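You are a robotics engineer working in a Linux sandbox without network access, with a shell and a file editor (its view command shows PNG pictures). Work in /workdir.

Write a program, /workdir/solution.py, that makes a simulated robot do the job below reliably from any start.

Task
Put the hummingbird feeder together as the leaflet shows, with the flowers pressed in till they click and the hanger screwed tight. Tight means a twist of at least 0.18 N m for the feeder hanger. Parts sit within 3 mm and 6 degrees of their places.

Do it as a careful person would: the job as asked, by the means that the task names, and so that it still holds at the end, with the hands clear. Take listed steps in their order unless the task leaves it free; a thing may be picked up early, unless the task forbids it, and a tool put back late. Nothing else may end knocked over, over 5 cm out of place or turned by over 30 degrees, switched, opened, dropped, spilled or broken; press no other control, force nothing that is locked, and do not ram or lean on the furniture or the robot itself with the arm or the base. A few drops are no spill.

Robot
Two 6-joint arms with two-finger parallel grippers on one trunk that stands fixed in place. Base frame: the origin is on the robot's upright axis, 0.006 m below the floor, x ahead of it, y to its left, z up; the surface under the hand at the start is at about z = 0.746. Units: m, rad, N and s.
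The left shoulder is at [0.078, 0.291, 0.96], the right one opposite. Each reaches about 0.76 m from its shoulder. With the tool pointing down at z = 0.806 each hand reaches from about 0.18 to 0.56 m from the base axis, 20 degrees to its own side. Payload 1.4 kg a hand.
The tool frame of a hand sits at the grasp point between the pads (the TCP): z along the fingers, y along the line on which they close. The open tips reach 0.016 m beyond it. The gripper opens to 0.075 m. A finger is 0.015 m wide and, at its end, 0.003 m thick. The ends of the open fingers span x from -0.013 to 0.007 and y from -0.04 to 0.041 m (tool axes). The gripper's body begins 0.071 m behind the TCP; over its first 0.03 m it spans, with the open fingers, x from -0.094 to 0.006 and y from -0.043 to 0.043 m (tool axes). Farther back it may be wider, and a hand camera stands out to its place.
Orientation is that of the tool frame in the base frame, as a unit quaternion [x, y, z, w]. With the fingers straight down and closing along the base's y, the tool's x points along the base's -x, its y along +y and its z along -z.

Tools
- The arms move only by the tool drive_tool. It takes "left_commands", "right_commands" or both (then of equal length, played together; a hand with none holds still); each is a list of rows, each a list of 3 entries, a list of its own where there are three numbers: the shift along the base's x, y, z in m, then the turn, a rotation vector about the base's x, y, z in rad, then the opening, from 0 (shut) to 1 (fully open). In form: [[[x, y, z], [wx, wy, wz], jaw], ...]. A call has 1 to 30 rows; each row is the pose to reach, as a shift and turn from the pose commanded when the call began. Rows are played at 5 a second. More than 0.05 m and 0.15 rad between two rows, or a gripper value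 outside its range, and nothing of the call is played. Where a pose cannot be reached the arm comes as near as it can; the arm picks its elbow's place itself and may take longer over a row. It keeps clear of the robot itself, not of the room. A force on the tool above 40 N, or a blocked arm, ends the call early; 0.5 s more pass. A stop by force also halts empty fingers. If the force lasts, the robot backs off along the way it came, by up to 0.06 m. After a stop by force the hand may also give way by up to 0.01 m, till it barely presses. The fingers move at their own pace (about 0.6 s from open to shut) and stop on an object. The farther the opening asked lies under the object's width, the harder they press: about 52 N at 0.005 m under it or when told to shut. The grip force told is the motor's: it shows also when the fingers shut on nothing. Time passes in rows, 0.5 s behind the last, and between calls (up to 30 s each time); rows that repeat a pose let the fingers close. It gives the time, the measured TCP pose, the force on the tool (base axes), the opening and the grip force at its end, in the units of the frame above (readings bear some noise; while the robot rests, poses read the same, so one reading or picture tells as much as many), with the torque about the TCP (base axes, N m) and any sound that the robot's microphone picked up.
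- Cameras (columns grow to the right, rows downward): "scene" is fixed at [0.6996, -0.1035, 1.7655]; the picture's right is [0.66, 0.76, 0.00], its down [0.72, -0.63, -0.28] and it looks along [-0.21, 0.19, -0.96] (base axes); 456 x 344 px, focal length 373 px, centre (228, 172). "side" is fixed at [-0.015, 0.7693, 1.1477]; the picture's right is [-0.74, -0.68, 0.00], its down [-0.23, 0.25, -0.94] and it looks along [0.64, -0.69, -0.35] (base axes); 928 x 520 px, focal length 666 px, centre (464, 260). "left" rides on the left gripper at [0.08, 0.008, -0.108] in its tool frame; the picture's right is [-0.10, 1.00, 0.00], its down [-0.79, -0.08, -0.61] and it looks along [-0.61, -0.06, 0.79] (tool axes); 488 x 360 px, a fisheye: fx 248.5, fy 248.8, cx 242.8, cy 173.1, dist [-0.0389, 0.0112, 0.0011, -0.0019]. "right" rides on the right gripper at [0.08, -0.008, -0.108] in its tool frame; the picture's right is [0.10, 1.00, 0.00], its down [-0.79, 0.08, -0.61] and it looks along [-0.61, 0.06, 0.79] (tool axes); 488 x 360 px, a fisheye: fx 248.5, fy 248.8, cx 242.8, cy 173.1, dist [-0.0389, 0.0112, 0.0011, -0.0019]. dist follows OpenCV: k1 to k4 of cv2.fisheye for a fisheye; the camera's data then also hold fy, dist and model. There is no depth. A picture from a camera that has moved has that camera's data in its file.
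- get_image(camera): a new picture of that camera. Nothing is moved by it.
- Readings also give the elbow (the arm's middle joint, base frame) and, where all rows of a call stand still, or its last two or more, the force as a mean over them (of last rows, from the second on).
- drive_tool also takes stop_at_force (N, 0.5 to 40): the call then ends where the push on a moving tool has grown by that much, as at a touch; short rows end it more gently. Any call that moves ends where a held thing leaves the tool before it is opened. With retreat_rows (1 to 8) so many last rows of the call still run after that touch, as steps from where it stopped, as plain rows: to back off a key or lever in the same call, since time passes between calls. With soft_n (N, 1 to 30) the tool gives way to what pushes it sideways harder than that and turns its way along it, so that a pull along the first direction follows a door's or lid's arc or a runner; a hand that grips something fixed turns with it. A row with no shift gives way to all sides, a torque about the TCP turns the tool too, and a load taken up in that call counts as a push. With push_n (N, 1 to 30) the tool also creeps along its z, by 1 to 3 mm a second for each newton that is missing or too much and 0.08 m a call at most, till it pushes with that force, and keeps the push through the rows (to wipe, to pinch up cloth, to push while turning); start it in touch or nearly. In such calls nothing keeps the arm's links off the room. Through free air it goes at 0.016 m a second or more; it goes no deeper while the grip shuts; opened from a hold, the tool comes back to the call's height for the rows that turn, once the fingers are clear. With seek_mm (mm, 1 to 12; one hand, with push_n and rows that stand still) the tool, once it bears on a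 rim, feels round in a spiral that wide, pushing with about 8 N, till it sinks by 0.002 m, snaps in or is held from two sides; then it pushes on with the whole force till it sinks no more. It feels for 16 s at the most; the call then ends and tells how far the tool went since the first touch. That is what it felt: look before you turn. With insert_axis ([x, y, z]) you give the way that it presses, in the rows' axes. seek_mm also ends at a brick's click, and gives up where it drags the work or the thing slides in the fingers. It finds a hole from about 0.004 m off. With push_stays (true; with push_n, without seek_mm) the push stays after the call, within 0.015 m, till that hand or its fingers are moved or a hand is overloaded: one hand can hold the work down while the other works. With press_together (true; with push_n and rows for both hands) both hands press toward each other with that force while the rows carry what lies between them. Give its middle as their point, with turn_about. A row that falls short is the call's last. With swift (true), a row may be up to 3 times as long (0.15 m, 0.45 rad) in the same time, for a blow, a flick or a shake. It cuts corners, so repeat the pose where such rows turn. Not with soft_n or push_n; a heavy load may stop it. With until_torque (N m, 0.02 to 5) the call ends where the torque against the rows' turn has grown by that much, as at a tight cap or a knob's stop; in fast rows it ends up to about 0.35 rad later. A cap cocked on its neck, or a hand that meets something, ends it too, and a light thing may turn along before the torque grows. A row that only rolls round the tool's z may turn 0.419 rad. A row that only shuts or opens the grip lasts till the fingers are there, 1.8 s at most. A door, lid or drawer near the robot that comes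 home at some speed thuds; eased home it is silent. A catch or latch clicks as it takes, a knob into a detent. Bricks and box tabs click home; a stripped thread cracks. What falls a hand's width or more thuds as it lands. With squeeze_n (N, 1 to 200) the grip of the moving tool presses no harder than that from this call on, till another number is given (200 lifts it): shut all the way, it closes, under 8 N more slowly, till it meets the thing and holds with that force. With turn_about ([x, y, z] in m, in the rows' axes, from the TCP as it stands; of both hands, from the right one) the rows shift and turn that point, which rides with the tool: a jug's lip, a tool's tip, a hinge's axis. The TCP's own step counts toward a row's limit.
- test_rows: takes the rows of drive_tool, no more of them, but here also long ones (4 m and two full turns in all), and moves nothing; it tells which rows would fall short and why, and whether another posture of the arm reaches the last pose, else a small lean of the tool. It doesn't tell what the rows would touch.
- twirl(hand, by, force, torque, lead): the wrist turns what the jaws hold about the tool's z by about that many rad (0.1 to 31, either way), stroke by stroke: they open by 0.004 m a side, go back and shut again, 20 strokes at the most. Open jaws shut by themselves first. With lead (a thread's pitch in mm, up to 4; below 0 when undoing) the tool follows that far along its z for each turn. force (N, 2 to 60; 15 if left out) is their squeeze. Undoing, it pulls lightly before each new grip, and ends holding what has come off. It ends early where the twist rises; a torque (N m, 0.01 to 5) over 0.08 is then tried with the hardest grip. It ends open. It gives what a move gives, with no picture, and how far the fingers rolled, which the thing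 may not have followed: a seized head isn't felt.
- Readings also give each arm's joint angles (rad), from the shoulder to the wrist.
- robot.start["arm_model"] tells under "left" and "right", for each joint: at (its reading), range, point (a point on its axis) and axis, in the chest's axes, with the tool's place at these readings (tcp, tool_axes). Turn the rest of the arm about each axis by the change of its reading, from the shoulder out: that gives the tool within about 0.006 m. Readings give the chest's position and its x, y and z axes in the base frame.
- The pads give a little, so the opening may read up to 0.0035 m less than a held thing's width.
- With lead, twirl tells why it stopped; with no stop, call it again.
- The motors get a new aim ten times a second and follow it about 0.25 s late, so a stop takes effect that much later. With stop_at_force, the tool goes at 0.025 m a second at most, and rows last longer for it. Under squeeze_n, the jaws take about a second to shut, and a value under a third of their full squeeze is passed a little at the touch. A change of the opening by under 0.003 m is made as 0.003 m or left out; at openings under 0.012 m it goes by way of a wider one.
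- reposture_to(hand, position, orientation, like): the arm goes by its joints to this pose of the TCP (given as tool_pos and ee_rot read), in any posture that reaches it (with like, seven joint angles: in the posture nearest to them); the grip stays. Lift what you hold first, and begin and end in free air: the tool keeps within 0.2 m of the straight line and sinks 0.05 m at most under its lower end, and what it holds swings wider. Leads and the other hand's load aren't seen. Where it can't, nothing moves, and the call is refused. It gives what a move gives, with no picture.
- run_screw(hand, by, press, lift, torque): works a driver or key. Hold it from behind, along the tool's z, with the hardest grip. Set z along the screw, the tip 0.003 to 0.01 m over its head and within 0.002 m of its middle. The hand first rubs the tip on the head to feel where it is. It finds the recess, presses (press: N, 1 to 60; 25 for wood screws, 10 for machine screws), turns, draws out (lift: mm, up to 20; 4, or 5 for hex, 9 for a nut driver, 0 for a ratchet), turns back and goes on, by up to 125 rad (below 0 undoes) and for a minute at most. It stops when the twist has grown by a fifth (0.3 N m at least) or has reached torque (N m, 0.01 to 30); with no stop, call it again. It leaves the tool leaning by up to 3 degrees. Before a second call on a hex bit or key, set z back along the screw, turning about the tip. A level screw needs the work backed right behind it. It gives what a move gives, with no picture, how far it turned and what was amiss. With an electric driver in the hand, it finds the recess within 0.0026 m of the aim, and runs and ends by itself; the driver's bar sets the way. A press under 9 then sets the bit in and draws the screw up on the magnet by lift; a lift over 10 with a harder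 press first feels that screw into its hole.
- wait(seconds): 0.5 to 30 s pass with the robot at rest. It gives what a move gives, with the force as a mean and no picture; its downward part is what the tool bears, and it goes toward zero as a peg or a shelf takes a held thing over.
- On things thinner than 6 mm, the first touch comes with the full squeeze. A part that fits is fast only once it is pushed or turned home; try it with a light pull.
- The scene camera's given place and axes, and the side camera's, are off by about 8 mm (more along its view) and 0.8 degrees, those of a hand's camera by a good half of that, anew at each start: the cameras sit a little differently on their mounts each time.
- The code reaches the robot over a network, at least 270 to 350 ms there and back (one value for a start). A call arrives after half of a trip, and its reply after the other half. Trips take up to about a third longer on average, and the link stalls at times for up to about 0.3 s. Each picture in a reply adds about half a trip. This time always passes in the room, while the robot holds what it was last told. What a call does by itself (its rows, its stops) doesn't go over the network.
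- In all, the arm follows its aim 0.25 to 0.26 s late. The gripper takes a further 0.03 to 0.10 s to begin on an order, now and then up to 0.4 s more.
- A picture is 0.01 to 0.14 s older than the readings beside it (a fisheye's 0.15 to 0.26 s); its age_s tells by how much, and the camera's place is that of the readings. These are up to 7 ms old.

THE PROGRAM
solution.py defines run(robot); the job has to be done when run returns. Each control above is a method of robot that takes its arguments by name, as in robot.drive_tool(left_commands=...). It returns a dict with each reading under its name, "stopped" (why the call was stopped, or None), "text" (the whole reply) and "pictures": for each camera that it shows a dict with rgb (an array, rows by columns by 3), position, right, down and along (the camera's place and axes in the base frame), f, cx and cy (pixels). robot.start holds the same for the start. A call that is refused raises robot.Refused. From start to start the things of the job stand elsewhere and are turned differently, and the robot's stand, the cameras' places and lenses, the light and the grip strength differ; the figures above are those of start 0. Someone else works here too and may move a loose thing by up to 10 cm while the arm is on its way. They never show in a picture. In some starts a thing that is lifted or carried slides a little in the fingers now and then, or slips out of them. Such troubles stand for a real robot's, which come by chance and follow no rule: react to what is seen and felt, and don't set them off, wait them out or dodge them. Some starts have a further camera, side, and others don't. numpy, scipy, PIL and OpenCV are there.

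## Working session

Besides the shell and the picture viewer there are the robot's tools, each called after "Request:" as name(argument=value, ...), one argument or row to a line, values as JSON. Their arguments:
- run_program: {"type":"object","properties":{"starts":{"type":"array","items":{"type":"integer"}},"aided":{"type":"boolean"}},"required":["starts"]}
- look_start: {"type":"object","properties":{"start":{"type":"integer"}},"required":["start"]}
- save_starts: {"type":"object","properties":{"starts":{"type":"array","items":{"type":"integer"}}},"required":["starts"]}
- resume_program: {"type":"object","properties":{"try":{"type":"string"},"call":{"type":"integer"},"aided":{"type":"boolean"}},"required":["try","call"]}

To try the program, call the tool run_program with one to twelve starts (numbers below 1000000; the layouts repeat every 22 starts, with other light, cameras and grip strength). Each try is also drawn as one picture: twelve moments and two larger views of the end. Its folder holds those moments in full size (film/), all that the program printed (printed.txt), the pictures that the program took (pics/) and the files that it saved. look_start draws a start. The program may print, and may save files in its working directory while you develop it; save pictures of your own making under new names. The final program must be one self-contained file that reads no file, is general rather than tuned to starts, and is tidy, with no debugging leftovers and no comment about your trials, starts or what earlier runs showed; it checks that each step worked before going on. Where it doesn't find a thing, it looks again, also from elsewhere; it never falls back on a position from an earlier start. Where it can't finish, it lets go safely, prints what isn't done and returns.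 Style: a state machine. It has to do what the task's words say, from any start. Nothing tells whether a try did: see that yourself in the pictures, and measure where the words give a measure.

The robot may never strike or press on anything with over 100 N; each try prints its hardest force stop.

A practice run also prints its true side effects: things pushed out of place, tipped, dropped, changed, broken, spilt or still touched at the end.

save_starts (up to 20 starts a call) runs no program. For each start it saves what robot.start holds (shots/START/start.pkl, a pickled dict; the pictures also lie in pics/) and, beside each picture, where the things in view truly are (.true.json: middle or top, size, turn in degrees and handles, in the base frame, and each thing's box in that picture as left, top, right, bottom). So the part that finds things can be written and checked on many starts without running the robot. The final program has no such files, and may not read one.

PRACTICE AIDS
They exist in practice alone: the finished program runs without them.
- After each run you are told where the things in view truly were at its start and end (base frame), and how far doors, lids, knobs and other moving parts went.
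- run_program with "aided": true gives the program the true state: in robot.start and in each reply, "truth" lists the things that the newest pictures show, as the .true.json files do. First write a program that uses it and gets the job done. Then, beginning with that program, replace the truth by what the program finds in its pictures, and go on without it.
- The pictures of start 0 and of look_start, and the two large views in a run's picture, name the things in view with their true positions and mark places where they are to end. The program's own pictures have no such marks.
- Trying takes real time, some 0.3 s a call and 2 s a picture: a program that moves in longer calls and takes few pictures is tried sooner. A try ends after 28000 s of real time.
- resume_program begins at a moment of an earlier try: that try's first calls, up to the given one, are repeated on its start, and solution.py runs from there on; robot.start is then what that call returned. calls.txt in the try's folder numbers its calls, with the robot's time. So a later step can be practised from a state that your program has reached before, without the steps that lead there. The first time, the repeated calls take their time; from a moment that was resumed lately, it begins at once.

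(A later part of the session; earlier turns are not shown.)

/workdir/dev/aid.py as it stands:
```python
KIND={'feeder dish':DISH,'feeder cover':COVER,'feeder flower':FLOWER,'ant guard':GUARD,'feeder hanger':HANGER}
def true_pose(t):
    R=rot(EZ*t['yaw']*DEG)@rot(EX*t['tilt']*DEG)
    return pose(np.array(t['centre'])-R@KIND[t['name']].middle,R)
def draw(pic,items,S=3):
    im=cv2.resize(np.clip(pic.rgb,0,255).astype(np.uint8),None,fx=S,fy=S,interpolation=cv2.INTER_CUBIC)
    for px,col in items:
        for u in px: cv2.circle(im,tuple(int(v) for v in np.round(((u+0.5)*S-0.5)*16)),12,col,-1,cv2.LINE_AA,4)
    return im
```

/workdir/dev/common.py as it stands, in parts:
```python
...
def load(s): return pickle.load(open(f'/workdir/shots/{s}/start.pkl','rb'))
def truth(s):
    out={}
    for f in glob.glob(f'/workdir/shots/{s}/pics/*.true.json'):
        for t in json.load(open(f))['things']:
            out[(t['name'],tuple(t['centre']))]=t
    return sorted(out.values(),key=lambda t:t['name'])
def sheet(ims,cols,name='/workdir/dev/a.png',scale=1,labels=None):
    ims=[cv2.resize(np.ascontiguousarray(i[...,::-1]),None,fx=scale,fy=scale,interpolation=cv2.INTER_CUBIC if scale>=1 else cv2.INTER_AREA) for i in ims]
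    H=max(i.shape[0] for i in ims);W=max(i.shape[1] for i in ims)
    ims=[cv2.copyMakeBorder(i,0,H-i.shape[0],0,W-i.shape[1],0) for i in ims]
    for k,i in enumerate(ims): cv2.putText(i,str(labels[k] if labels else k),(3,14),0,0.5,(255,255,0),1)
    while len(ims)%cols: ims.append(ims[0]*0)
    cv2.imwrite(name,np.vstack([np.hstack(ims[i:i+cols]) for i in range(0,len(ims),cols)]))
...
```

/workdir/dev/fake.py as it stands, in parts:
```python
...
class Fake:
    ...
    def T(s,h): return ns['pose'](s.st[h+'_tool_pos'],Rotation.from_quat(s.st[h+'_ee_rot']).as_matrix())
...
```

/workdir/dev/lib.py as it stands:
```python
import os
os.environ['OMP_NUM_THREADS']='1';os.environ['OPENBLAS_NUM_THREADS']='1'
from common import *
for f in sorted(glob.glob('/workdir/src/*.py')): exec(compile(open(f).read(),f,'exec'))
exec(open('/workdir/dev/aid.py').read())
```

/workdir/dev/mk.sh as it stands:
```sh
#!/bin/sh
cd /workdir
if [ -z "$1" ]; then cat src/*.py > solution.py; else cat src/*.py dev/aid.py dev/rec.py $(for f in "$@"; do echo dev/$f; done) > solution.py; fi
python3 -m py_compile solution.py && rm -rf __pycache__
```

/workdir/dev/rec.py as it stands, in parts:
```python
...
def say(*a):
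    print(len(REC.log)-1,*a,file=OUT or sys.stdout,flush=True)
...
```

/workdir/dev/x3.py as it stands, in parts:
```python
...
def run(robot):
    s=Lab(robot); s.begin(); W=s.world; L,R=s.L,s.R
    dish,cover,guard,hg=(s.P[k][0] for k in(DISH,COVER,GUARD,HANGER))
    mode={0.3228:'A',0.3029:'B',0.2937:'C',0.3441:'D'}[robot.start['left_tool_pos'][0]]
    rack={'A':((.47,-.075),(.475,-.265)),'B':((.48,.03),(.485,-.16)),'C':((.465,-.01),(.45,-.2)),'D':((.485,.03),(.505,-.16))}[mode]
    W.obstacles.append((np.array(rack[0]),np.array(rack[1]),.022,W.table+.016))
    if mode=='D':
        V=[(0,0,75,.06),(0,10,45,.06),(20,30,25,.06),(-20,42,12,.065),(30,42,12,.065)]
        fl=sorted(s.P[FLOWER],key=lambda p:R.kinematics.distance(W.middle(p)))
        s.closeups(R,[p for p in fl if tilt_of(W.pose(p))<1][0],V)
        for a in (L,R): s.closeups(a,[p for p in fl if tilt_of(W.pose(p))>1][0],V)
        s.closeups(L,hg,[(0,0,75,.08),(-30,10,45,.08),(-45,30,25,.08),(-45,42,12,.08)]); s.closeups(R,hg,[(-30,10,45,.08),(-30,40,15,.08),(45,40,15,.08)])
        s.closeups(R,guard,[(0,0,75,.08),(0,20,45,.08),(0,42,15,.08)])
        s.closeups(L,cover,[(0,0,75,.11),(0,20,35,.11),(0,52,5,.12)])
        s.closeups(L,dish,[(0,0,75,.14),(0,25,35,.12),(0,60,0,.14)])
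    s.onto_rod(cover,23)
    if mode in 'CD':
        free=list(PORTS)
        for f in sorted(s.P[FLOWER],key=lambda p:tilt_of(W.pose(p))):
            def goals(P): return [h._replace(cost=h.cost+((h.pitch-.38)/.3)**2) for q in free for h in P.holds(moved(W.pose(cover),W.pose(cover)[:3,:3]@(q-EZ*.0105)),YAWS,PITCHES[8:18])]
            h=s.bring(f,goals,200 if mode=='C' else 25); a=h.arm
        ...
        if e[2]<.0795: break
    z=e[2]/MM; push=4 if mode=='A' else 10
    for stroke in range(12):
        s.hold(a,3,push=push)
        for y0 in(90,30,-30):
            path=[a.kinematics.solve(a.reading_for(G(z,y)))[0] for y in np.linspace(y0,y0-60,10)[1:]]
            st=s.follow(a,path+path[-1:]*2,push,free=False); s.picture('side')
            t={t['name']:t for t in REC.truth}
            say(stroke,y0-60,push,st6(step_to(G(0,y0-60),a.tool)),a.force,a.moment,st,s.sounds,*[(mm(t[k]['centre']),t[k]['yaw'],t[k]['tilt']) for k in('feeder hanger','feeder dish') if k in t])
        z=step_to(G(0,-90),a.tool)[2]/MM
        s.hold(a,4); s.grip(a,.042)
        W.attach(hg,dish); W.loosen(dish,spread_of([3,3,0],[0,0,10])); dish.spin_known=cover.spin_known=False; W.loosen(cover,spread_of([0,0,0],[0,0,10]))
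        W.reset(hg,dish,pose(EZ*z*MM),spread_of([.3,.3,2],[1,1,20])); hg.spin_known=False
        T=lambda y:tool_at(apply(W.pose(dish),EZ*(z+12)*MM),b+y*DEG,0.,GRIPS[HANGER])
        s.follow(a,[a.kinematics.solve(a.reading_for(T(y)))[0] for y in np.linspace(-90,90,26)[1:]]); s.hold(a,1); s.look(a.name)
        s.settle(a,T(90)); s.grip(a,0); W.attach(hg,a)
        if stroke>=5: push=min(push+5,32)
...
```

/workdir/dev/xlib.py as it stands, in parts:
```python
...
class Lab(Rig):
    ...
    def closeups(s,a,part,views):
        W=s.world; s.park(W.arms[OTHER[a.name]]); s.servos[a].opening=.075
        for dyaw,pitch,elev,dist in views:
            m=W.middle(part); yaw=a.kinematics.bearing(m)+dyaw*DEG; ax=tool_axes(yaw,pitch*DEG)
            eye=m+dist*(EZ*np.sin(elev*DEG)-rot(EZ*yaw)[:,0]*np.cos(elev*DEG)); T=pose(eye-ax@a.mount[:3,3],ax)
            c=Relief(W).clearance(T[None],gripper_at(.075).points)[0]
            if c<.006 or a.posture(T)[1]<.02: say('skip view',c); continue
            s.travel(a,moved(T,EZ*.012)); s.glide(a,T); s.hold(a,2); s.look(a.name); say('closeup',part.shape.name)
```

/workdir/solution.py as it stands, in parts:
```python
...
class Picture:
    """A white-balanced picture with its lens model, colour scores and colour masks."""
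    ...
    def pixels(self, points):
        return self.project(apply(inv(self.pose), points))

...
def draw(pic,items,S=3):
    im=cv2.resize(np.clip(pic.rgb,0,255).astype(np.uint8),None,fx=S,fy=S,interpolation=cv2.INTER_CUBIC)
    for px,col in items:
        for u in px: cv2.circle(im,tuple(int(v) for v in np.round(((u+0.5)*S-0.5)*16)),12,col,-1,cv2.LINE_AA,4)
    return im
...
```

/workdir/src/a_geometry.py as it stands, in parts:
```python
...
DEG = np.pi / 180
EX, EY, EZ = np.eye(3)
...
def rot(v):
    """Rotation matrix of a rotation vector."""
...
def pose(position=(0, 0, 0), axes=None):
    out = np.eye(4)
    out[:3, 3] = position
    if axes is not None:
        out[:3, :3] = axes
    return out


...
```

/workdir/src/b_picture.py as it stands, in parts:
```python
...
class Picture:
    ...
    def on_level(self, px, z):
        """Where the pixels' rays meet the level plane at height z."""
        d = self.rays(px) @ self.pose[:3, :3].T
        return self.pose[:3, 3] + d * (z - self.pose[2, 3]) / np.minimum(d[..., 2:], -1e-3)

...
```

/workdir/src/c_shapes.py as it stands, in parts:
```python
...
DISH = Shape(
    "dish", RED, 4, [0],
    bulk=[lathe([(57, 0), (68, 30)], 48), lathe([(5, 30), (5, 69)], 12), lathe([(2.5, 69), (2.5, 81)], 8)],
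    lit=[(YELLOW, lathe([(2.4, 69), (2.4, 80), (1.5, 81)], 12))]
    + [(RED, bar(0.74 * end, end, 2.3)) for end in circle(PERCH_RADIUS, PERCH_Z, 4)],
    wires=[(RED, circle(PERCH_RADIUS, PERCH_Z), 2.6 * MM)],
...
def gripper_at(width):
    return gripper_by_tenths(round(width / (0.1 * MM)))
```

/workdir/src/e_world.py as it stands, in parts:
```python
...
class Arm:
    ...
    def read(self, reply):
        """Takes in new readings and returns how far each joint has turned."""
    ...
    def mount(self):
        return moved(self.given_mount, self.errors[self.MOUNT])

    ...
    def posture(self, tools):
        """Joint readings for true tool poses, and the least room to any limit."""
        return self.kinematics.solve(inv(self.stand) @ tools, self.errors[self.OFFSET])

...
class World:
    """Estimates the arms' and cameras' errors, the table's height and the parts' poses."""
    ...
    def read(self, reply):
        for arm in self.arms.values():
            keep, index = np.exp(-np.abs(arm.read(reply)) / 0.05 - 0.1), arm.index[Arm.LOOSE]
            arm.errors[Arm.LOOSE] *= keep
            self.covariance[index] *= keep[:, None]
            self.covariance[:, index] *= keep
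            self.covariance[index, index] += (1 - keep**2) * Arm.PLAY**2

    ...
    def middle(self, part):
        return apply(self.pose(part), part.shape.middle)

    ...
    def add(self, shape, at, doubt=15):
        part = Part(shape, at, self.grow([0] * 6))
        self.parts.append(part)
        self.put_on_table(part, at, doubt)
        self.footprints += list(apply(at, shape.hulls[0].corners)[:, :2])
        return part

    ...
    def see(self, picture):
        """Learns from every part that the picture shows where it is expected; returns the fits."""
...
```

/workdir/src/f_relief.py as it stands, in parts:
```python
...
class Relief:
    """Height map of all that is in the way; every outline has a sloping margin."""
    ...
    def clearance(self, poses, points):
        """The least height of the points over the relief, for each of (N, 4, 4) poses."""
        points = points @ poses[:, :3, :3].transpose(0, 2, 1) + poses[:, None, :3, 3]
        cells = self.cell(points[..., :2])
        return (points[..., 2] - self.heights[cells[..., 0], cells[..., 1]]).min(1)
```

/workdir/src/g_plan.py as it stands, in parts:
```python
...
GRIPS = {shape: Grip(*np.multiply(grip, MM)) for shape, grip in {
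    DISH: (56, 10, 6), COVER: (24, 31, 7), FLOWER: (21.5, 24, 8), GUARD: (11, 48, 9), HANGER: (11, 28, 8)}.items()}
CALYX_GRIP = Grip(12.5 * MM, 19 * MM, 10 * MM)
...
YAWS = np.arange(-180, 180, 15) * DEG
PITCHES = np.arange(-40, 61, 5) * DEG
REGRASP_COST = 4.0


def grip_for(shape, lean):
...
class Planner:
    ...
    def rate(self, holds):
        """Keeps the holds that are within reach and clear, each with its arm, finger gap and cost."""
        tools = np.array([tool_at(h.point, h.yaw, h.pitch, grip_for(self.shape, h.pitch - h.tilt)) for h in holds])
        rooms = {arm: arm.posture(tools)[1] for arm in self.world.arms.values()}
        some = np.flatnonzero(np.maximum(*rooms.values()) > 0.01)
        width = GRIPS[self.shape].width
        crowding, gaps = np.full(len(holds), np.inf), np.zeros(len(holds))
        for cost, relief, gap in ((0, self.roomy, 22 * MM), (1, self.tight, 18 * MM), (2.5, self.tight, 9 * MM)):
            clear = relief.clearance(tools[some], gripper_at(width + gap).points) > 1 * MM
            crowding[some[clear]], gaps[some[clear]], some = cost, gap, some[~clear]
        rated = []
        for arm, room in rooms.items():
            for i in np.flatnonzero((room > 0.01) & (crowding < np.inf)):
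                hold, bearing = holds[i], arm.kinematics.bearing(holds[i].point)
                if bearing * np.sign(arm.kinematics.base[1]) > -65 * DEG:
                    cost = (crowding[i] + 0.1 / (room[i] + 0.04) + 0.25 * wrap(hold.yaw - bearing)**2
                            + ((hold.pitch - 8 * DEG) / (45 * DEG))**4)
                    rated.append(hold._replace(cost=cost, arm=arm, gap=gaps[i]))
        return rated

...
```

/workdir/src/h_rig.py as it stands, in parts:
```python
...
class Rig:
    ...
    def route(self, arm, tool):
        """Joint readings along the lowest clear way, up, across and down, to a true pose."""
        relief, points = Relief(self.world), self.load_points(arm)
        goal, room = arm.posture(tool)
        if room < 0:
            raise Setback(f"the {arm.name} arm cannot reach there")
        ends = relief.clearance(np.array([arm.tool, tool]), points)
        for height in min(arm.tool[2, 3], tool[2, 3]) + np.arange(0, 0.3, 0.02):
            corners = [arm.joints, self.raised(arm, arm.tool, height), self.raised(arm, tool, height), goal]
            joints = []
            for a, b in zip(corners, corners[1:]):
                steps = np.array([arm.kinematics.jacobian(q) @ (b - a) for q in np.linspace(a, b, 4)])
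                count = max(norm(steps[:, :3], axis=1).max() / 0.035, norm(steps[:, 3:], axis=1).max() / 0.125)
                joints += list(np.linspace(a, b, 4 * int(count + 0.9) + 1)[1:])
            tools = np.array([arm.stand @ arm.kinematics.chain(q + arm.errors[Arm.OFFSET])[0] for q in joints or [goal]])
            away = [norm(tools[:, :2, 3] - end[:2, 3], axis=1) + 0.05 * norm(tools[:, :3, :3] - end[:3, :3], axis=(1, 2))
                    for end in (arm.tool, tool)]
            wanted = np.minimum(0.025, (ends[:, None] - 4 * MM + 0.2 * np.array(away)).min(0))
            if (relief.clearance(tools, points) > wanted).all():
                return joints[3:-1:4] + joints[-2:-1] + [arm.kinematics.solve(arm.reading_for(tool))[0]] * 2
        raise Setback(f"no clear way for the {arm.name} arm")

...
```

```bash
cd /workdir && python3 - <<'E'
import re
p='src/g_plan.py'; s=open(p).read()
s=s.replace("FLOWER: (21.5, 24, 8)","FLOWER: (21.5, 24, 10)")
s=s.replace("""        rooms = {arm: arm.posture(tools)[1] for arm in self.world.arms.values()}
""","""        rooms = {arm: np.minimum(arm.posture(tools)[1], arm.posture(pose(EZ * HOVER) @ tools)[1] + 0.05)
                 for arm in self.world.arms.values()}
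""")
s=s.replace("REGRASP_COST = 4.0\n","REGRASP_COST = 4.0\nHOVER = 0.05\n")
open(p,'w').write(s)
p='src/h_rig.py'; s=open(p).read()
s=s.replace("if room < 0:\n            raise","if room < -0.05:\n            raise")
open(p,'w').write(s)
p='dev/x3.py'; s=open(p).read()
s=s.replace("@(q-EZ*.0105)),YAWS","@(q-EZ*.008)),YAWS")
open(p,'w').write(s)
p='dev/xlib.py'; s=open(p).read()
s=s.replace("""            eye=m+dist*(EZ*np.sin(elev*DEG)-rot(EZ*yaw)[:,0]*np.cos(elev*DEG)); T=pose(eye-ax@a.mount[:3,3],ax)
            c=Relief(W).clearance(T[None],gripper_at(.075).points)[0]
""","""            for dist in np.arange(dist,.25,.01):
                eye=m+dist*(EZ*np.sin(elev*DEG)-rot(EZ*yaw)[:,0]*np.cos(elev*DEG)); T=pose(eye-ax@a.mount[:3,3],ax)
                c=Relief(W).clearance(T[None],gripper_at(.075).points)[0]
                if c>.008: break
            say('view',pitch,elev,dist)
""")
open(p,'w').write(s)
p='dev/x3.py'; s=open(p).read()
s=s.replace("V=[(0,0,75,.06),(0,10,45,.06),(20,30,25,.06),(-20,42,12,.065),(30,42,12,.065)]","V=[(0,15,80,.06),(0,30,55,.06),(20,40,30,.06),(-20,48,15,.065)]")
s=s.replace("[(0,0,75,.08),(-30,10,45,.08),(-45,30,25,.08),(-45,42,12,.08)]); s.closeups(R,hg,[(-30,10,45,.08),(-30,40,15,.08),(45,40,15,.08)]","[(0,15,80,.08),(-30,30,50,.08),(-45,42,20,.08)]); s.closeups(R,hg,[(-30,30,50,.08),(-30,45,15,.08),(45,45,15,.08)]")
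s=s.replace("[(0,0,75,.08),(0,20,45,.08),(0,42,15,.08)]","[(0,25,70,.08),(0,35,45,.08),(0,46,20,.08)]")
open(p,'w').write(s)
E
cd dev; sh mk.sh xlib.py x3.py && for s in 6 21 1 14; do echo == $s; timeout 500 python3 fake.py $s q 2>&1 | grep -E 'view|pick|release |Error|Setback|UNREACH|line' | cut -c1-200 | tail -52; done
```

```text
== 6
25 view 15 80 0.09999999999999998
25 skip view 0.00958624890003501
25 view 30 55 0.08999999999999998
29 view 40 30 0.08999999999999998
33 view 48 15 0.10499999999999998
38 view 15 80 0.09999999999999998
38 skip view 0.008861107437259097
38 view 30 55 0.08999999999999998
42 view 40 30 0.08999999999999998
46 view 48 15 0.18499999999999994
51 view 15 80 0.09999999999999998
51 skip view 0.009586248900035121
51 view 30 55 0.08999999999999998
51 skip view 0.014902677686632115
51 view 40 30 0.08999999999999998
55 view 48 15 0.10499999999999998
60 view 15 80 0.10999999999999999
64 view 30 50 0.09999999999999999
68 view 42 20 0.17999999999999994
73 view 30 50 0.09
77 view 45 15 0.13999999999999996
81 view 45 15 0.17999999999999994
85 view 25 70 0.09
85 skip view 0.011583560435759921
85 view 35 45 0.09
85 skip view 0.012518755639414292
85 view 46 20 0.09999999999999999
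90 view 0 75 0.13999999999999999
90 skip view 0.015583568801724401
90 view 20 35 0.16999999999999998
94 view 52 5 0.21000000000000008
98 view 0 75 0.14
102 view 25 35 0.14
106 view 60 0 0.14
110 pick left 29.999999999999996 20.0 0.0 0.2594705950440465 0.09437227249145508
121 release True -14.999999999999998 20.0 0.0 [0.39 0.23 0.78]
  File "/workdir/solution.py", line 1300, in run
  File "/workdir/solution.py", line 1428, in run
  File "/workdir/solution.py", line 1375, in bring
    t0=time.time(); P=Planner(W,part); P.add_goals(goals(P)); h=P.best_pick(); say('pick',h.arm.name,h.yaw/DEG,h.pitch/DEG,h.tilt/DEG,P.cost_from(h),time.time()-t0)
AttributeError: 'NoneType' object has no attribute 'arm'
AttributeError: 'NoneType' object has no attribute 'arm'
== 21
25 pick left 14.999999999999998 20.0 0.0 0.39976718798991134 0.08173608779907227
38 release True -29.999999999999996 20.0 0.0 [0.47 0.12 0.79]
51 pick right 0.0 25.0 0.0 1.3164270376390856 0.13335800170898438
63 release True 45.0 25.0 -0.10216578609170725 [0.45 0.08 0.79]
90 pick left -45.0 20.0 0.0 0.23529907048050852 0.09947896003723145
100 release True -29.999999999999996 20.0 -0.1024699093563183 [0.42 0.12 0.79]
127 pick left -14.999999999999998 40.0 0.0 1.937825434047078 0.06184220314025879
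140 release True -29.999999999999996 40.0 -0.1024699093563183 [0.5  0.09 0.79]
167 pick left -45.0 29.999999999999996 0.0 0.6840528637356673 0.059590816497802734
177 release True 0.0 29.999999999999996 -0.12789800588480274 [0.51 0.14 0.79]
204 pick left -59.99999999999999 29.999999999999996 0.0 0.6944599747918733 0.050786733627319336
215 release True -45.0 29.999999999999996 -0.07870945106622214 [0.46 0.16 0.79]
== 1
25 pick left 0.0 20.0 0.0 0.2188034288206355 0.09437346458435059
36 release True -29.999999999999996 20.0 0.0 [0.48 0.08 0.78]
49 pick right 0.0 25.0 0.0 0.5260151800941264 0.07790517807006836
61 release True 45.0 25.0 0.0 [0.48 0.08 0.8 ]
74 pick right 45.0 50.0 102.0 13.80654170992398 1.2241075038909912
86 release False 90.0 -35.0 14.999999999999998 [ 0.39 -0.16  0.75]
94 pick left 59.99999999999999 -25.0 0.027764834817318115 7.3390943361786904 1.231163740158081
106 release False 45.0 -25.0 0.0 [0.42 0.27 0.74]
114 pick left 0.0 0.0 -2.303202697312155e-05 0.811803371324799 0.03491806983947754
123 release True 29.999999999999996 0.0 0.0 [0.48 0.08 0.81]
  File "/workdir/solution.py", line 1300, in run
  File "/workdir/solution.py", line 1468, in run
  File "/workdir/solution.py", line 1181, in follow
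  File "/workdir/solution.py", line 1158, in call
  File "/workdir/solution.py", line 1284, in f
  File "/workdir/dev/fake.py", line 20, in drive_tool
AssertionError: [-0.    0.   -0.06  0.    0.01  0.13]
AssertionError: [-0.    0.   -0.06  0.    0.01  0.13]
== 14
25 pick left 14.999999999999998 20.0 0.0 0.2364706550680083 0.08554267883300781
38 release True -14.999999999999998 20.0 0.0 [0.42 0.16 0.78]
51 pick left -29.999999999999996 29.999999999999996 0.0 1.0652781794561732 0.06853652000427246
61 release True -14.999999999999998 29.999999999999996 0.0 [0.42 0.16 0.8 ]
74 pick right 22.999999999999993 50.0 102.0 7.841796882052674 1.0850627422332764
84 release False -29.999999999999996 -35.0 14.999999999999998 [ 0.34 -0.01  0.75]
92 pick left -45.0 0.0 -0.02025534990595241 0.3584346943140487 0.04360222816467285
105 release True -14.999999999999998 0.0 0.0 [0.42 0.16 0.82]
  File "/workdir/solution.py", line 1300, in run
  File "/workdir/solution.py", line 1468, in run
  File "/workdir/solution.py", line 1181, in follow
  File "/workdir/solution.py", line 1158, in call
  File "/workdir/solution.py", line 1284, in f
  File "/workdir/dev/fake.py", line 20, in drive_tool
AssertionError: [-0.    0.   -0.05  0.    0.01  0.14]
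AssertionError: [-0.    0.   -0.05  0.    0.01  0.14]
```

```bash
cd /workdir/dev; sed -n 1468p ../solution.py; timeout 500 python3 fake.py 14 q 2>&1 | grep -v '  see' | cut -c1-130 | tail -42 | head -24; python3 - <<'E'
from lib import *
st=load(6); p=Picture('scene',st['pictures']['scene'])
ims=[]
for s,r in ((1,((.47,-.075),(.475,-.265))),(14,((.48,.03),(.485,-.16))),(21,((.465,-.01),(.45,-.2))),(6,((.485,.03),(.505,-.16)))):
    st=load(s); p=Picture('scene',st['pictures']['scene'])
    px=p.pixels(np.linspace(np.r_[r[0],.75],np.r_[r[1],.75],30)); im=draw(p,[(px,(0,0,255))]); c=(px.mean(0)*3).astype(int)
    ims.append(im[max(c[1]-150,0):c[1]+150,max(c[0]-180,0):c[0]+180])
sheet(ims,4)
E
```

```text
        s.follow(a,[a.kinematics.solve(a.reading_for(T(y)))[0] for y in np.linspace(-90,90,26)[1:]]); s.hold(a,1); s.look(a.name)
163 3 30 10 [-10.2   7.3 -22.3] [ 1.8  2.2 -0.5] [-0.2  1.3 -1.1] [-0.01  0.02  0.02] None [] (array([345., -30., 743.]), -67.0, 1
165 3 -30 10 [ -9.7  -0.6 -18.9] [-0.5  2.1 -0.6] [-0.2  1.3 -1.1] [-0.01  0.02  0.02] None [] (array([345., -30., 743.]), -67.0, 
167 3 -90 10 [-19.8   0.6 -19.1] [-0.6  4.5 -0.5] [-0.2  1.3 -1.1] [-0.01  0.02  0.02] None [] (array([345., -30., 743.]), -67.0, 
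177 4 30 10 [-11.3   7.7 -44.4] [ 1.8  2.1 -0.5] [-0.2  1.3 -1.1] [-0.01  0.02  0.02] None [] (array([345., -30., 743.]), -67.0, 1
179 4 -30 10 [-10.5  -0.2 -41. ] [-0.5  2.  -0.6] [-0.2  1.3 -1.1] [-0.01  0.02  0.02] None [] (array([345., -30., 743.]), -67.0, 
181 4 -90 10 [-20.6   0.9 -41.1] [-0.6  4.5 -0.5] [-0.2  1.3 -1.1] [-0.01  0.02  0.02] None [] (array([345., -30., 743.]), -67.0, 
191 5 30 10 [-12.3   8.  -66.1] [ 1.8  2.1 -0.5] [-0.2  1.3 -1.1] [-0.01  0.02  0.02] None [] (array([345., -30., 743.]), -67.0, 1
193 5 -30 10 [-11.3   0.1 -62.6] [-0.5  1.9 -0.7] [-0.2  1.3 -1.1] [-0.01  0.02  0.02] None [] (array([345., -30., 743.]), -67.0, 
195 5 -90 10 [-21.2   1.2 -62.6] [-0.7  4.4 -0.5] [-0.2  1.3 -1.1] [-0.01  0.02  0.02] None [] (array([345., -30., 743.]), -67.0, 
205 6 30 15 [-18.6  12.  -97.7] [ 2.6  2.5 -0.5] [-0.2  1.3 -1.1] [-0.01  0.02  0.02] None [] (array([345., -30., 743.]), -67.0, 1
207 6 -30 15 [-18.2   1.7 -94.2] [-0.7  2.8 -0.6] [-0.2  1.3 -1.1] [-0.01  0.02  0.02] None [] (array([345., -30., 743.]), -67.0, 
209 6 -90 15 [-32.7   3.5 -93.6] [-0.9  6.4 -0.4] [-0.2  1.3 -1.1] [-0.01  0.02  0.02] None [] (array([345., -30., 743.]), -67.0, 
219 7 30 20 [ -26.3   16.5 -137.9] [ 3.4  2.9 -0.5] [-0.2  1.3 -1.1] [-0.01  0.02  0.02] None [] (array([345., -30., 743.]), -67.0
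221 7 -30 20 [ -26.4    3.9 -134.5] [-0.9  3.6 -0.6] [-0.2  1.3 -1.1] [-0.01  0.02  0.02] None [] (array([345., -30., 743.]), -67.
223 7 -90 20 [ -45.     6.2 -132.9] [-1.3  8.2 -0.3] [-0.2  1.3 -1.1] [-0.01  0.02  0.02] None [] (array([345., -30., 743.]), -67.
233 8 30 25 [ -36.    21.6 -185.8] [ 4.1  3.1 -0.6] [-0.2  1.3 -1.1] [-0.01  0.02  0.02] None [] (array([345., -30., 743.]), -67.0
235 8 -30 25 [ -36.3    6.9 -182.4] [-1.2  4.2 -0.6] [-0.2  1.3 -1.1] [-0.01  0.02  0.02] None [] (array([345., -30., 743.]), -67.
237 8 -90 25 [ -58.9    9.7 -179.6] [-1.7 10.  -0.1] [-0.2  1.3 -1.1] [-0.01  0.02  0.02] None [] (array([345., -30., 743.]), -67.
239 Traceback (most recent call last):
  File "/workdir/solution.py", line 1300, in run
    try: main(REC)
         ~~~~^^^^^
  File "/workdir/solution.py", line 1468, in run
    s.follow(a,[a.kinematics.solve(a.reading_for(T(y)))[0] for y in np.linspace(-90,90,26)[1:]]); s.hold(a,1); s.look(a.name)
```

View /workdir/dev/a.png

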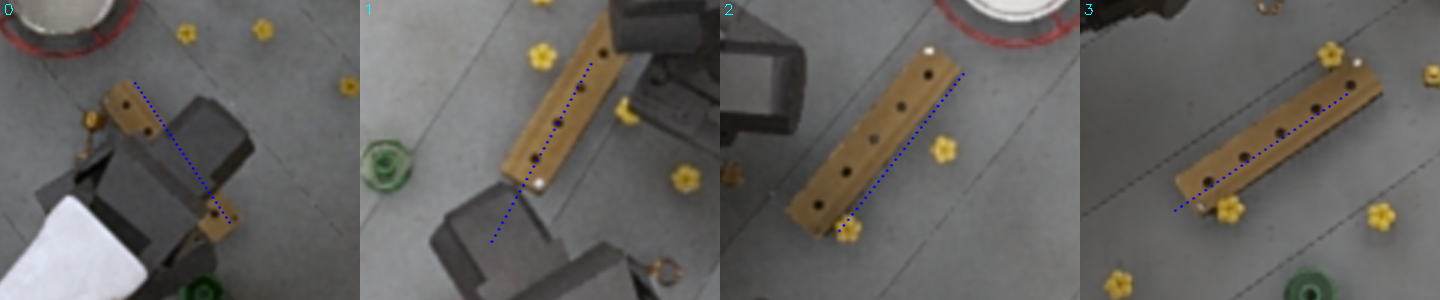

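```bash
cd /workdir/dev; python3 - <<'E'
from lib import *
out={}
for s,m,r,e in ((1,'A',((.47,-.075),(.475,-.265)),((124,100),(218,216))),(14,'B',((.48,.03),(.485,-.16)),((174,160),(266,18))),(21,'C',((.465,-.01),(.45,-.2)),((97,207),(210,72))),(6,'D',((.485,.03),(.505,-.16)),((126,184),(273,84)))):
    st=load(s); p=Picture('scene',st['pictures']['scene']); W=World(st); T=[t for t in truth(s) if t['name'] in KIND]
    d=[t for t in T if t['name']=='feeder dish'][0]; W.table=d['centre'][2]-DISH.middle[2]
    c=(p.pixels(np.linspace(np.r_[r[0],.75],np.r_[r[1],.75],30)).mean(0)*3).astype(int)
    for t in T: W.add(KIND[t['name']],true_pose(t),1)
    W.see(p)
    px=(np.array(e)+[max(c[0]-180,0),max(c[1]-150,0)]+.5)/3-.5
    out[m]=p.on_level(px,W.table+.014)[:,:2].round(3).tolist()
print(out)
import re
s=open('x3.py').read(); s=re.sub(r"rack=\{.*\}\[mode\]",f"rack={out}[mode]",s).replace(".022,W.table+.016",".017,W.table+.013"); open('x3.py','w').write(s)
E
sh mk.sh xlib.py x3.py && for s in 6 21 1; do echo == $s; timeout 500 python3 fake.py $s q 2>&1 | grep -E 'pick|release |Error|Setback|UNREACH' | cut -c1-200 | tail -52; done
```

```text
{'A': [[0.466, -0.082], [0.485, -0.252]], 'B': [[0.474, -0.068], [0.467, -0.229]], 'C': [[0.446, -0.191], [0.463, -0.026]], 'D': [[0.491, -0.133], [0.474, 0.031]]}
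== 6
110 pick left 29.999999999999996 20.0 0.0 0.2594705950440465 0.09339523315429688
121 release True -14.999999999999998 20.0 0.0 [0.39 0.23 0.78]
133 pick right 14.999999999999998 29.999999999999996 0.0 0.6123960845650941 0.12242865562438965
144 release True 59.99999999999999 29.999999999999996 -0.1270220977472087 [0.39 0.18 0.78]
171 pick right 29.999999999999996 35.0 0.0 1.1867469786802771 0.08131885528564453
184 release True 59.99999999999999 35.0 -0.1270220977472087 [0.35 0.22 0.78]
212 pick right 0.0 40.0 0.0 2.9437585357452836 0.07469606399536133
225 release True 59.99999999999999 40.0 -0.1270220977472087 [0.43 0.21 0.78]
252 pick left -29.999999999999996 20.0 0.0 0.25222333175177714 0.06953072547912598
264 release True 14.999999999999998 20.0 -0.1560913229396036 [0.42 0.26 0.78]
289 pick left 0.0 50.0 -180.0 11.093125275219498 1.063605785369873
298 release False 119.99999999999999 -40.0 90.0 [0.45 0.49 0.75]
306 pick left -61.245523266310926 -40.0 -73.1806093384874 3.0747721073936303 0.027426719665527344
317 release True -14.999999999999998 35.0 0.23120206101388346 [0.37 0.26 0.78]
== 21
25 pick left 14.999999999999998 20.0 0.0 0.39976718798991134 0.07845211029052734
38 release True -29.999999999999996 20.0 0.0 [0.47 0.12 0.79]
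51 pick right 0.0 25.0 0.0 0.3164270376390856 0.12305188179016113
63 release True 45.0 25.0 -0.10216578609170725 [0.45 0.08 0.79]
90 pick left -45.0 20.0 0.0 0.23529907048050852 0.09667277336120605
100 release True -29.999999999999996 20.0 -0.1024699093563183 [0.42 0.12 0.79]
127 pick left -14.999999999999998 40.0 0.0 1.937825434047078 0.06422758102416992
140 release True -29.999999999999996 40.0 -0.1024699093563183 [0.5  0.09 0.79]
167 pick left -45.0 29.999999999999996 0.0 0.6840528637356673 0.058645009994506836
177 release True 0.0 29.999999999999996 -0.12789800588480274 [0.51 0.14 0.79]
204 pick left -59.99999999999999 29.999999999999996 0.0 0.6944599747918733 0.04907846450805664
215 release True -45.0 29.999999999999996 -0.07870945106622214 [0.46 0.16 0.79]
== 1
25 pick left 0.0 20.0 0.0 0.2188034288206355 0.08560633659362793
36 release True -29.999999999999996 20.0 0.0 [0.48 0.08 0.78]
49 pick right 0.0 25.0 0.0 0.5260151800941264 0.0813896656036377
61 release True 45.0 25.0 0.0 [0.48 0.08 0.8 ]
74 pick right 45.0 50.0 102.0 9.8032320134641 1.3132367134094238
86 release False -45.0 -35.0 14.999999999999998 [ 0.4  -0.06  0.75]
94 pick left 0.0 0.0 0.012264019506565117 1.180788567109058 0.042870283126831055
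108 release True 29.999999999999996 0.0 0.0 [0.48 0.08 0.81]
AssertionError: [-0.    0.   -0.06  0.    0.01  0.13]
AssertionError: [-0.    0.   -0.06  0.    0.01  0.13]
```

Request:
run_program(
  starts=[1,14,21,6],
  aided=true,
)

```text
start 1: the program ran to its end; ended at 567 s after 321 calls; force stops 0; side effects: none; picture: runs/009_start1/film.png
truly, at the start (base frame, m): feeder dish middle [0.477, 0.077, 0.772], turned -88.0 degrees; feeder cover middle [0.49, 0.303, 0.747], turned -60.0 degrees; ant guard middle [0.425, -0.314, 0.74], turned -163.0 degrees; feeder flower middle [0.697, -0.206, 0.743], turned -32.0 degrees; feeder flower middle [0.57, -0.054, 0.743], turned -128.0 degrees; feeder flower middle [0.645, -0.03, 0.743], turned 26.0 degrees; feeder flower middle [0.65, -0.097, 0.743], turned 143.0 degrees; feeder flower middle [0.384, -0.239, 0.743], turned -129.0 degrees; feeder hanger middle [0.405, -0.104, 0.741], turned -45.0 degrees
truly, at the end (base frame, m): feeder dish middle [0.441, 0.074, 0.772], turned 170.0 degrees; feeder cover middle [0.441, 0.074, 0.77], turned 168.0 degrees; ant guard middle [0.44, 0.075, 0.794], turned -160.0 degrees; feeder flower middle [0.697, -0.206, 0.743], turned -32.0 degrees; feeder flower middle [0.57, -0.054, 0.743], turned -128.0 degrees; feeder flower middle [0.645, -0.03, 0.743], turned 26.0 degrees; feeder flower middle [0.65, -0.097, 0.743], turned 143.0 degrees; feeder flower middle [0.384, -0.239, 0.743], turned -129.0 degrees; feeder hanger middle [0.441, 0.074, 0.838], turned -52.0 degrees; leaflet middle [0.799, 0.133, 0.864], turned -78.0 degrees

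start 14: the program ran to its end; ended at 537 s after 287 calls; force stops 0; side effects: none; picture: runs/009_start14/film.png
truly, at the start (base frame, m): feeder dish middle [0.421, 0.16, 0.775], turned -107.0 degrees; feeder cover middle [0.558, 0.37, 0.75], turned -74.0 degrees; ant guard middle [0.59, 0.0, 0.742], turned 169.0 degrees; feeder flower middle [0.329, -0.178, 0.746], turned 128.0 degrees; feeder flower middle [0.516, -0.157, 0.746], turned -64.0 degrees; feeder flower middle [0.421, -0.151, 0.746], turned 31.0 degrees; feeder flower middle [0.348, -0.118, 0.746], turned -50.0 degrees; feeder flower middle [0.547, -0.213, 0.746], turned 85.0 degrees; feeder hanger middle [0.345, -0.03, 0.743], turned -67.0 degrees
truly, at the end (base frame, m): feeder dish middle [0.497, 0.139, 0.775], turned -170.0 degrees; feeder cover middle [0.496, 0.139, 0.773], turned -167.0 degrees; ant guard middle [0.496, 0.139, 0.796], turned 121.0 degrees; feeder flower middle [0.329, -0.178, 0.746], turned 128.0 degrees; feeder flower middle [0.516, -0.157, 0.746], turned -64.0 degrees; feeder flower middle [0.421, -0.151, 0.746], turned 31.0 degrees; feeder flower middle [0.348, -0.118, 0.746], turned -50.0 degrees; feeder flower middle [0.547, -0.213, 0.746], turned 85.0 degrees; feeder hanger middle [0.497, 0.139, 0.841], turned -70.0 degrees; leaflet middle [0.844, 0.127, 0.867], turned -96.0 degrees
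ile "solution.py", line 1160, in call
    raise Setback(f"{control} was refused: {refusal}") from refusal
<run_path>.Setback: drive_tool was refused: row 1 steps farther than a row can; nothing moved

start 21: the program ran to its end; ended at 357 s after 210 calls; force stops 0; side effects: none; picture: runs/009_start21/film.png
truly, at the start (base frame, m): feeder dish middle [0.468, 0.117, 0.788], turned -115.0 degrees; feeder cover middle [0.599, 0.413, 0.763], turned 0.0 degrees; ant guard middle [0.637, 0.166, 0.756], turned 71.0 degrees; feeder flower middle [0.482, -0.19, 0.759], turned -94.0 degrees; feeder flower middle [0.304, 0.077, 0.759], turned -52.0 degrees; feeder flower middle [0.657, 0.086, 0.759], turned -156.0 degrees; feeder flower middle [0.515, -0.079, 0.759], turned -4.0 degrees; feeder flower middle [0.36, -0.209, 0.759], turned -129.0 degrees; feeder hanger middle [0.476, -0.312, 0.757], turned -120.0 degrees
truly, at the end (base frame, m): feeder dish middle [0.461, 0.113, 0.788], turned -118.0 degrees; feeder cover middle [0.462, 0.113, 0.786], turned -52.0 degrees; ant guard middle [0.637, 0.166, 0.756], turned 71.0 degrees; feeder flower middle [0.504, 0.128, 0.782], turned -49.0 degrees; feeder flower middle [0.419, 0.125, 0.783], turned -41.0 degrees; feeder flower middle [0.489, 0.077, 0.782], turned -173.0 degrees; feeder flower middle [0.46, 0.158, 0.782], turned -2.0 degrees; feeder flower middle [0.436, 0.075, 0.782], turned -104.0 degrees; feeder hanger middle [0.476, -0.312, 0.757], turned -120.0 degrees; leaflet middle [0.864, 0.086, 0.88], turned -92.0 degrees

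start 6: the program ran to its end; ended at 28 s after 19 calls; force stops 0; side effects: none; picture: runs/009_start6/film.png
truly, at the start (base frame, m): feeder dish middle [0.39, 0.226, 0.775], turned -15.0 degrees; feeder cover middle [0.523, 0.504, 0.75], turned 24.0 degrees; ant guard middle [0.626, -0.094, 0.742], turned -133.0 degrees; feeder flower middle [0.502, 0.104, 0.746], turned 3.0 degrees; feeder flower middle [0.524, -0.124, 0.746], turned -6.0 degrees; feeder flower middle [0.596, -0.005, 0.746], turned -11.0 degrees; feeder flower middle [0.537, -0.24, 0.746], turned -119.0 degrees; feeder flower middle [0.44, 0.025, 0.746], turned -130.0 degrees; feeder hanger middle [0.335, 0.003, 0.744], turned 77.0 degrees
truly, at the end (base frame, m): feeder dish middle [0.39, 0.226, 0.775], turned -15.0 degrees; feeder cover middle [0.523, 0.504, 0.75], turned 24.0 degrees; ant guard middle [0.626, -0.094, 0.742], turned -133.0 degrees; feeder flower middle [0.502, 0.104, 0.746], turned 3.0 degrees; feeder flower middle [0.524, -0.124, 0.746], turned -6.0 degrees; feeder flower middle [0.596, -0.005, 0.746], turned -11.0 degrees; feeder flower middle [0.537, -0.24, 0.746], turned -119.0 degrees; feeder flower middle [0.44, 0.025, 0.746], turned -130.0 degrees; feeder hanger middle [0.335, 0.003, 0.744], turned 77.0 degrees
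ile "solution.py", line 1160, in call
    raise Setback(f"{control} was refused: {refusal}") from refusal
<run_path>.Setback: drive_tool was refused: row 1 steps farther than a row can; nothing moved
```

```bash
cd /workdir; cat runs/009_start6/o.txt | cut -c1-200 | tail -28 | grep -v '\^'; grep -v '  see' runs/009_start21/o.txt | cut -c1-170 | sed 's/ cover true.*//' 
```

```text
Refused: row 1 steps farther than a row can; nothing moved

The above exception was the direct cause of the following exception:

Traceback (most recent call last):
  File "solution.py", line 1300, in run
    try: main(REC)
  File "solution.py", line 1409, in run
    s=Lab(robot); s.begin(); W=s.world; L,R=s.L,s.R
  File "solution.py", line 1332, in begin
    s.travel(a,t); s.look(a.name)
  File "solution.py", line 1253, in travel
    stopped = self.follow(arm, self.route(arm, tool))
  File "solution.py", line 1181, in follow
    reply = self.call("drive_tool", **{arm.name + "_commands": rows}, **options)
  File "solution.py", line 1160, in call
    raise Setback(f"{control} was refused: {refusal}") from refusal
<run_path>.Setback: drive_tool was refused: row 1 steps farther than a row can; nothing moved

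5 fingers 0.8229502610736212 [-8.7  0.7  7.8 -7.8  2.3  3.6]
7 fingers 0.7801423322608858 [-8.8  0.4  7.6 -8.5  3.6  1. ]
16 fingers 0.8381199616150024 [7.1 2.5 6.3 2.3 4.1 1.9]
18 fingers 0.8429571544366766 [7.2 2.7 5.9 3.1 5.5 4.2]
25 pick left 14.999999999999998 25.0 0.0038246562217962095 0.48329729439399494 0.08585262298583984
35 before
36 gripped 31.2 54.0 None
38 lifted
38 release True -29.999999999999996 25.0 0.00046297580322979005 [0.47 0.12 0.79]
46
47 76 [ 0.  -0.8  1.5] [-0.1 -0.1 -0.1] [-0.1  0.3 -0.9] {}
48 64 [-0.2 -0.9  1.7] [-0.  -0.2 -0. ] [-1.2 -0.3 -0.9] {}
49 22 [ 0.  -0.7  1.9] [-0.1 -0.3 -0. ] [-0.9 -0.1 -0.8] {}
50 released {}
52
52 pick left -14.999999999999998 40.0 0.0 2.0671058043702226 0.10468578338623047
59 before flower true [657.  86. 759.] tilt 0 yaw -156.0 est-true [ -4.1 -10.9  -0.1] tilt 0.0 [-0.3  0.1 -0.9] [ 0.2  0.1 -0.1]
60 gripped 22.4 54.4 None
62 lifted flower true [656.  81. 788.] tilt 4 yaw -153.0 est-true [-4.5 -7.1  0.6] tilt 0.0 [-3.3  1.6  0.6] 22.4
62 release True -29.999999999999996 40.0 -0.1248155656701978 [0.5  0.09 0.79]
68 flower true [498.  85. 800.] tilt 4 yaw -169.0 est-true [ 1.   1.4 -2.1] tilt 0.2
70 touch [-0.3  0.1 -2.8] [-0.  -0.3 -0.1] [-0.1 -0.1  3. ] flower true [498.  85. 793.] tilt 3 yaw -169.0 est-true [ 0.8  1.8 -2.8] tilt 0.3
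73 flower true [498.  86. 800.] tilt 3 yaw -168.0 est-true [ 1.7  0.4 -0.7] tilt 2.3
75 touch [-2.9 -0.5 -8.6] [0.2 0.5 0.3] [-1.3 -0.6  0.4] flower true [496.  86. 785.] tilt 2 yaw -168.0 est-true [ 0.8 -0.2 -0.7] tilt 0.5
78 push 6 [ -2.6   0.7 -12.6] [-0.   0.6  0.4] [-0.37  0.14  5.98] ['snap']
80 push 9 [ -2.9   0.9 -13.2] [-0.1  0.5  0.2] [-1.56  0.87 11.11] ['snap']
82 push 13 [ -3.7   1.7 -13.8] [0.1 0.8 0.3] [-0.49  0.67 13.22] ['snap']
84 push 18 [ -5.3   3.3 -15.4] [0.1 1.  0.4] [-1.44  0.96 19.14] ['snap']
86 push 24 [ -8.1   6.3 -20.8] [0.6 1.8 0.4] [-1.81  0.71 23.1 ] ['snap']
88 push 30 [ -9.5   7.1 -23. ] [1.  2.2 0.3] [-1.96  0.26 28.33] ['snap']
90 eased [ -0.7   0.9 -11.4] [-0.6 -0.4  0.4] flower true [497.  85. 782.] tilt 0 yaw -167.0 est-true [ 2.3  2.  -0.4] tilt 0.7
91 released {}
93 flower true [498.  86. 782.] tilt 0 yaw -166.0 est-true [-1.   2.5  0.7] tilt 0.3 [ -0.1   0.  -10.3] ['snap']
93 pick right 14.999999999999998 20.0 0.002671629225371659 0.36111358831871143 0.0916142463684082
101 before flower true [ 360. -209.  759.] tilt 0 yaw -129.0 est-true [0.7 1.  0. ] tilt 0.0 [ 1.6 -0.1  1.9] [-0.1 -0.2 -0.3]
102 gripped 22.4 53.9 None
104 lifted flower true [ 358. -210.  789.] tilt 0 yaw -128.0 est-true [ 0.6  1.2 -0.4] tilt 0.3 [-0.1  0.6  0.4] 22.4
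104 release True 45.0 20.0 0.061439951825964456 [0.44 0.08 0.79]
109 flower true [446.  77. 798.] tilt 0 yaw -99.0 est-true [-0.4  2.  -1. ] tilt 0.1
111 touch [-0.3 -1.1 -0.7] [-0.1 -0.  -0. ] [-0.1 -0.7  5.4] flower true [444.  77. 793.] tilt 0 yaw -98.0 est-true [-0.1  1.4 -0.8] tilt 0.1
114 flower true [443.  78. 799.] tilt 0 yaw -98.0 est-true [-0.1  1.6 -0.8] tilt 0.1
116 touch [-1.  -0.2 -4.3] [ 0.1 -0.2  0.1] [-0.2  0.7  0.4] flower true [444.  78. 790.] tilt 0 yaw -98.0 est-true [-0.7  1.1 -1.3] tilt 0.2
119 push 6 [ -2.7  -0.5 -12.6] [-0.3  0.3  0.1] [-0.21 -0.09  4.99] ['snap']
121 eased [ -1.1  -0.  -11.7] [-0.3  0.1 -0. ] flower true [443.  78. 782.] tilt 0 yaw -98.0 est-true [ 0.1  1.2 -0.9] tilt 0.4
122 released {}
124 flower true [443.  78. 782.] tilt 0 yaw -98.0 est-true [-0.4  0.6  1.5] tilt 0.9 [ 0.1  0.  -9.4] ['snap']
124 pick left -45.0 20.0 -0.012410771312856755 0.23768635289242201 0.08562612533569336
131 before flower true [304.  77. 759.] tilt 0 yaw -52.0 est-true [0.3 1.5 0.3] tilt 0.0 [-0.1  0.9 -0.1] [ 0.2 -0.1  0. ]
132 gripped 22.4 53.7 None
134 lifted flower true [304.  77. 788.] tilt 1 yaw -52.0 est-true [0.4 1.  0.1] tilt 1.0 [-0.1 -0.1 -1.6] 22.4
134 release True -29.999999999999996 20.0 0.21382234037733833 [0.42 0.13 0.79]
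138 flower true [421. 125. 799.] tilt 0 yaw -37.0 est-true [-0.3  2.1  0.2] tilt 0.3
140 touch [ 0.5  1.  -6.8] [0.2 0.  0. ] [-0.3 -0.2 -0.2] flower true [420. 126. 790.] tilt 6 yaw -39.0 est-true [ 0.4  2.  -4.3] tilt 0.2
143 push 6 [ -1.6   1.7 -13.9] [0.5 0.3 0. ] [-0.23 -0.25  4.79] []
145 push 9 [ -1.7   1.9 -14.1] [0.5 0.4 0.1] [-0.35 -0.07  7.91] []
147 push 13 [ -1.8   2.  -14.5] [ 0.7  0.3 -0. ] [-0.65 -0.18 13.1 ] []
149 push 18 [ -2.1   2.8 -15.1] [ 0.9  0.6 -0. ] [-0.63  0.19 17.78] []
151 push 24 [ -2.7   3.3 -15.3] [ 0.9  0.6 -0. ] [-0.79  0.06 23.55] []
153 push 30 [ -7.    4.8 -20.9] [ 1.5  1.4 -0.1] [-0.65 -0.32 28.08] []
155 eased [ -0.2   1.2 -12.9] [ 0.6 -0.1  0.2] flower true [419. 126. 784.] tilt 5 yaw -40.0 est-true [ 0.7  2.4 -4.3] tilt 0.6
156 released {}
158 flower true [419. 126. 783.] tilt 0 yaw -40.0 est-true [-0.6  2.2  2.2] tilt 1.8 [ 0.   0.  -7.3] []
158 pick right 0.0 35.0 0.0016107215971196492 1.221681624000712 0.060999393463134766
165 before flower true [ 482. -190.  759.] tilt 0 yaw -94.0 est-true [0.4 1.5 0. ] tilt 0.0 [ 0.1 -1.   1.2] [-0.  -0.1  0.3]
166 gripped 22.4 53.5 None
168 lifted flower true [ 480. -190.  786.] tilt 1 yaw -95.0 est-true [1.3 1.5 0.9] tilt 1.8 [-0.5 -0.5 -0.3] 22.4
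168 release True 45.0 35.0 -0.03598807858820836 [0.5  0.13 0.79]
172 flower true [503. 130. 798.] tilt 1 yaw -49.0 est-true [ 1.   2.4 -0.1] tilt 0.5
174 touch [-1.2 -1.1 -9.6] [-0.3  0.1  0.2] [0.6 0.1 2.9] flower true [502. 127. 783.] tilt 1 yaw -49.0 est-true [0.9 3.1 0.1] tilt 0.4
177 push 6 [ -2.3  -0.7 -12.6] [-0.5  0.3  0.4] [-0.3  -0.26  8.93] ['snap']
179 eased [ -1.1  -0.6 -10.8] [-0.5 -0.3  0.1] flower true [503. 127. 782.] tilt 0 yaw -49.0 est-true [ 0.2  3.5 -0.1] tilt 0.6
180 released {}
182 flower true [504. 127. 782.] tilt 0 yaw -50.0 est-true [-0.8  1.8  0.1] tilt 0.8 [  0.2  -0.1 -10.7] ['snap']
182 pick left -45.0 29.999999999999996 0.02115333311134528 0.8200955729029997 0.04311513900756836
190 before flower true [515. -79. 759.] tilt 0 yaw -4.0 est-true [0.7 1.4 0. ] tilt 0.0 [0.7 0.4 0.6] [ 0.  -0.2 -0.1]
191 gripped 22.0 54.1 None
193 lifted flower true [516. -80. 791.] tilt 1 yaw -2.0 est-true [0.1 2.  0.9] tilt 0.9 [-0.3  0.3  0.7] 22.0
193 release True -45.0 29.999999999999996 0.21725455339582947 [0.46 0.16 0.79]
198 flower true [460. 156. 797.] tilt 1 yaw -2.0 est-true [-0.4  2.4  0.7] tilt 0.3
200 touch [-1.6  0.9 -8.5] [0.3 0.5 0.2] [ 0.6 -0.5  0.9] flower true [458. 158. 783.] tilt 1 yaw -2.0 est-true [-0.2  2.4  0.9] tilt 0.6
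203 push 6 [-1.5  1.3 -9.6] [0.2 0.6 0.3] [-0.82  0.49  7.22] []
205 push 9 [ -1.9   2.6 -10.9] [0.1 0.5 0.3] [-1.57  0.98 12.04] ['snap']
207 eased [ 0.5  1.3 -9.6] [ 0. -0.  0.] flower true [460. 158. 783.] tilt 1 yaw -2.0 est-true [ 0.1  2.7 -0.1] tilt 0.0
208 released {}
210 flower true [460. 158. 782.] tilt 0 yaw -2.0 est-true [0.1 1.5 0.7] tilt 0.9 [-0.  -0.1 -9.8] ['snap']
```

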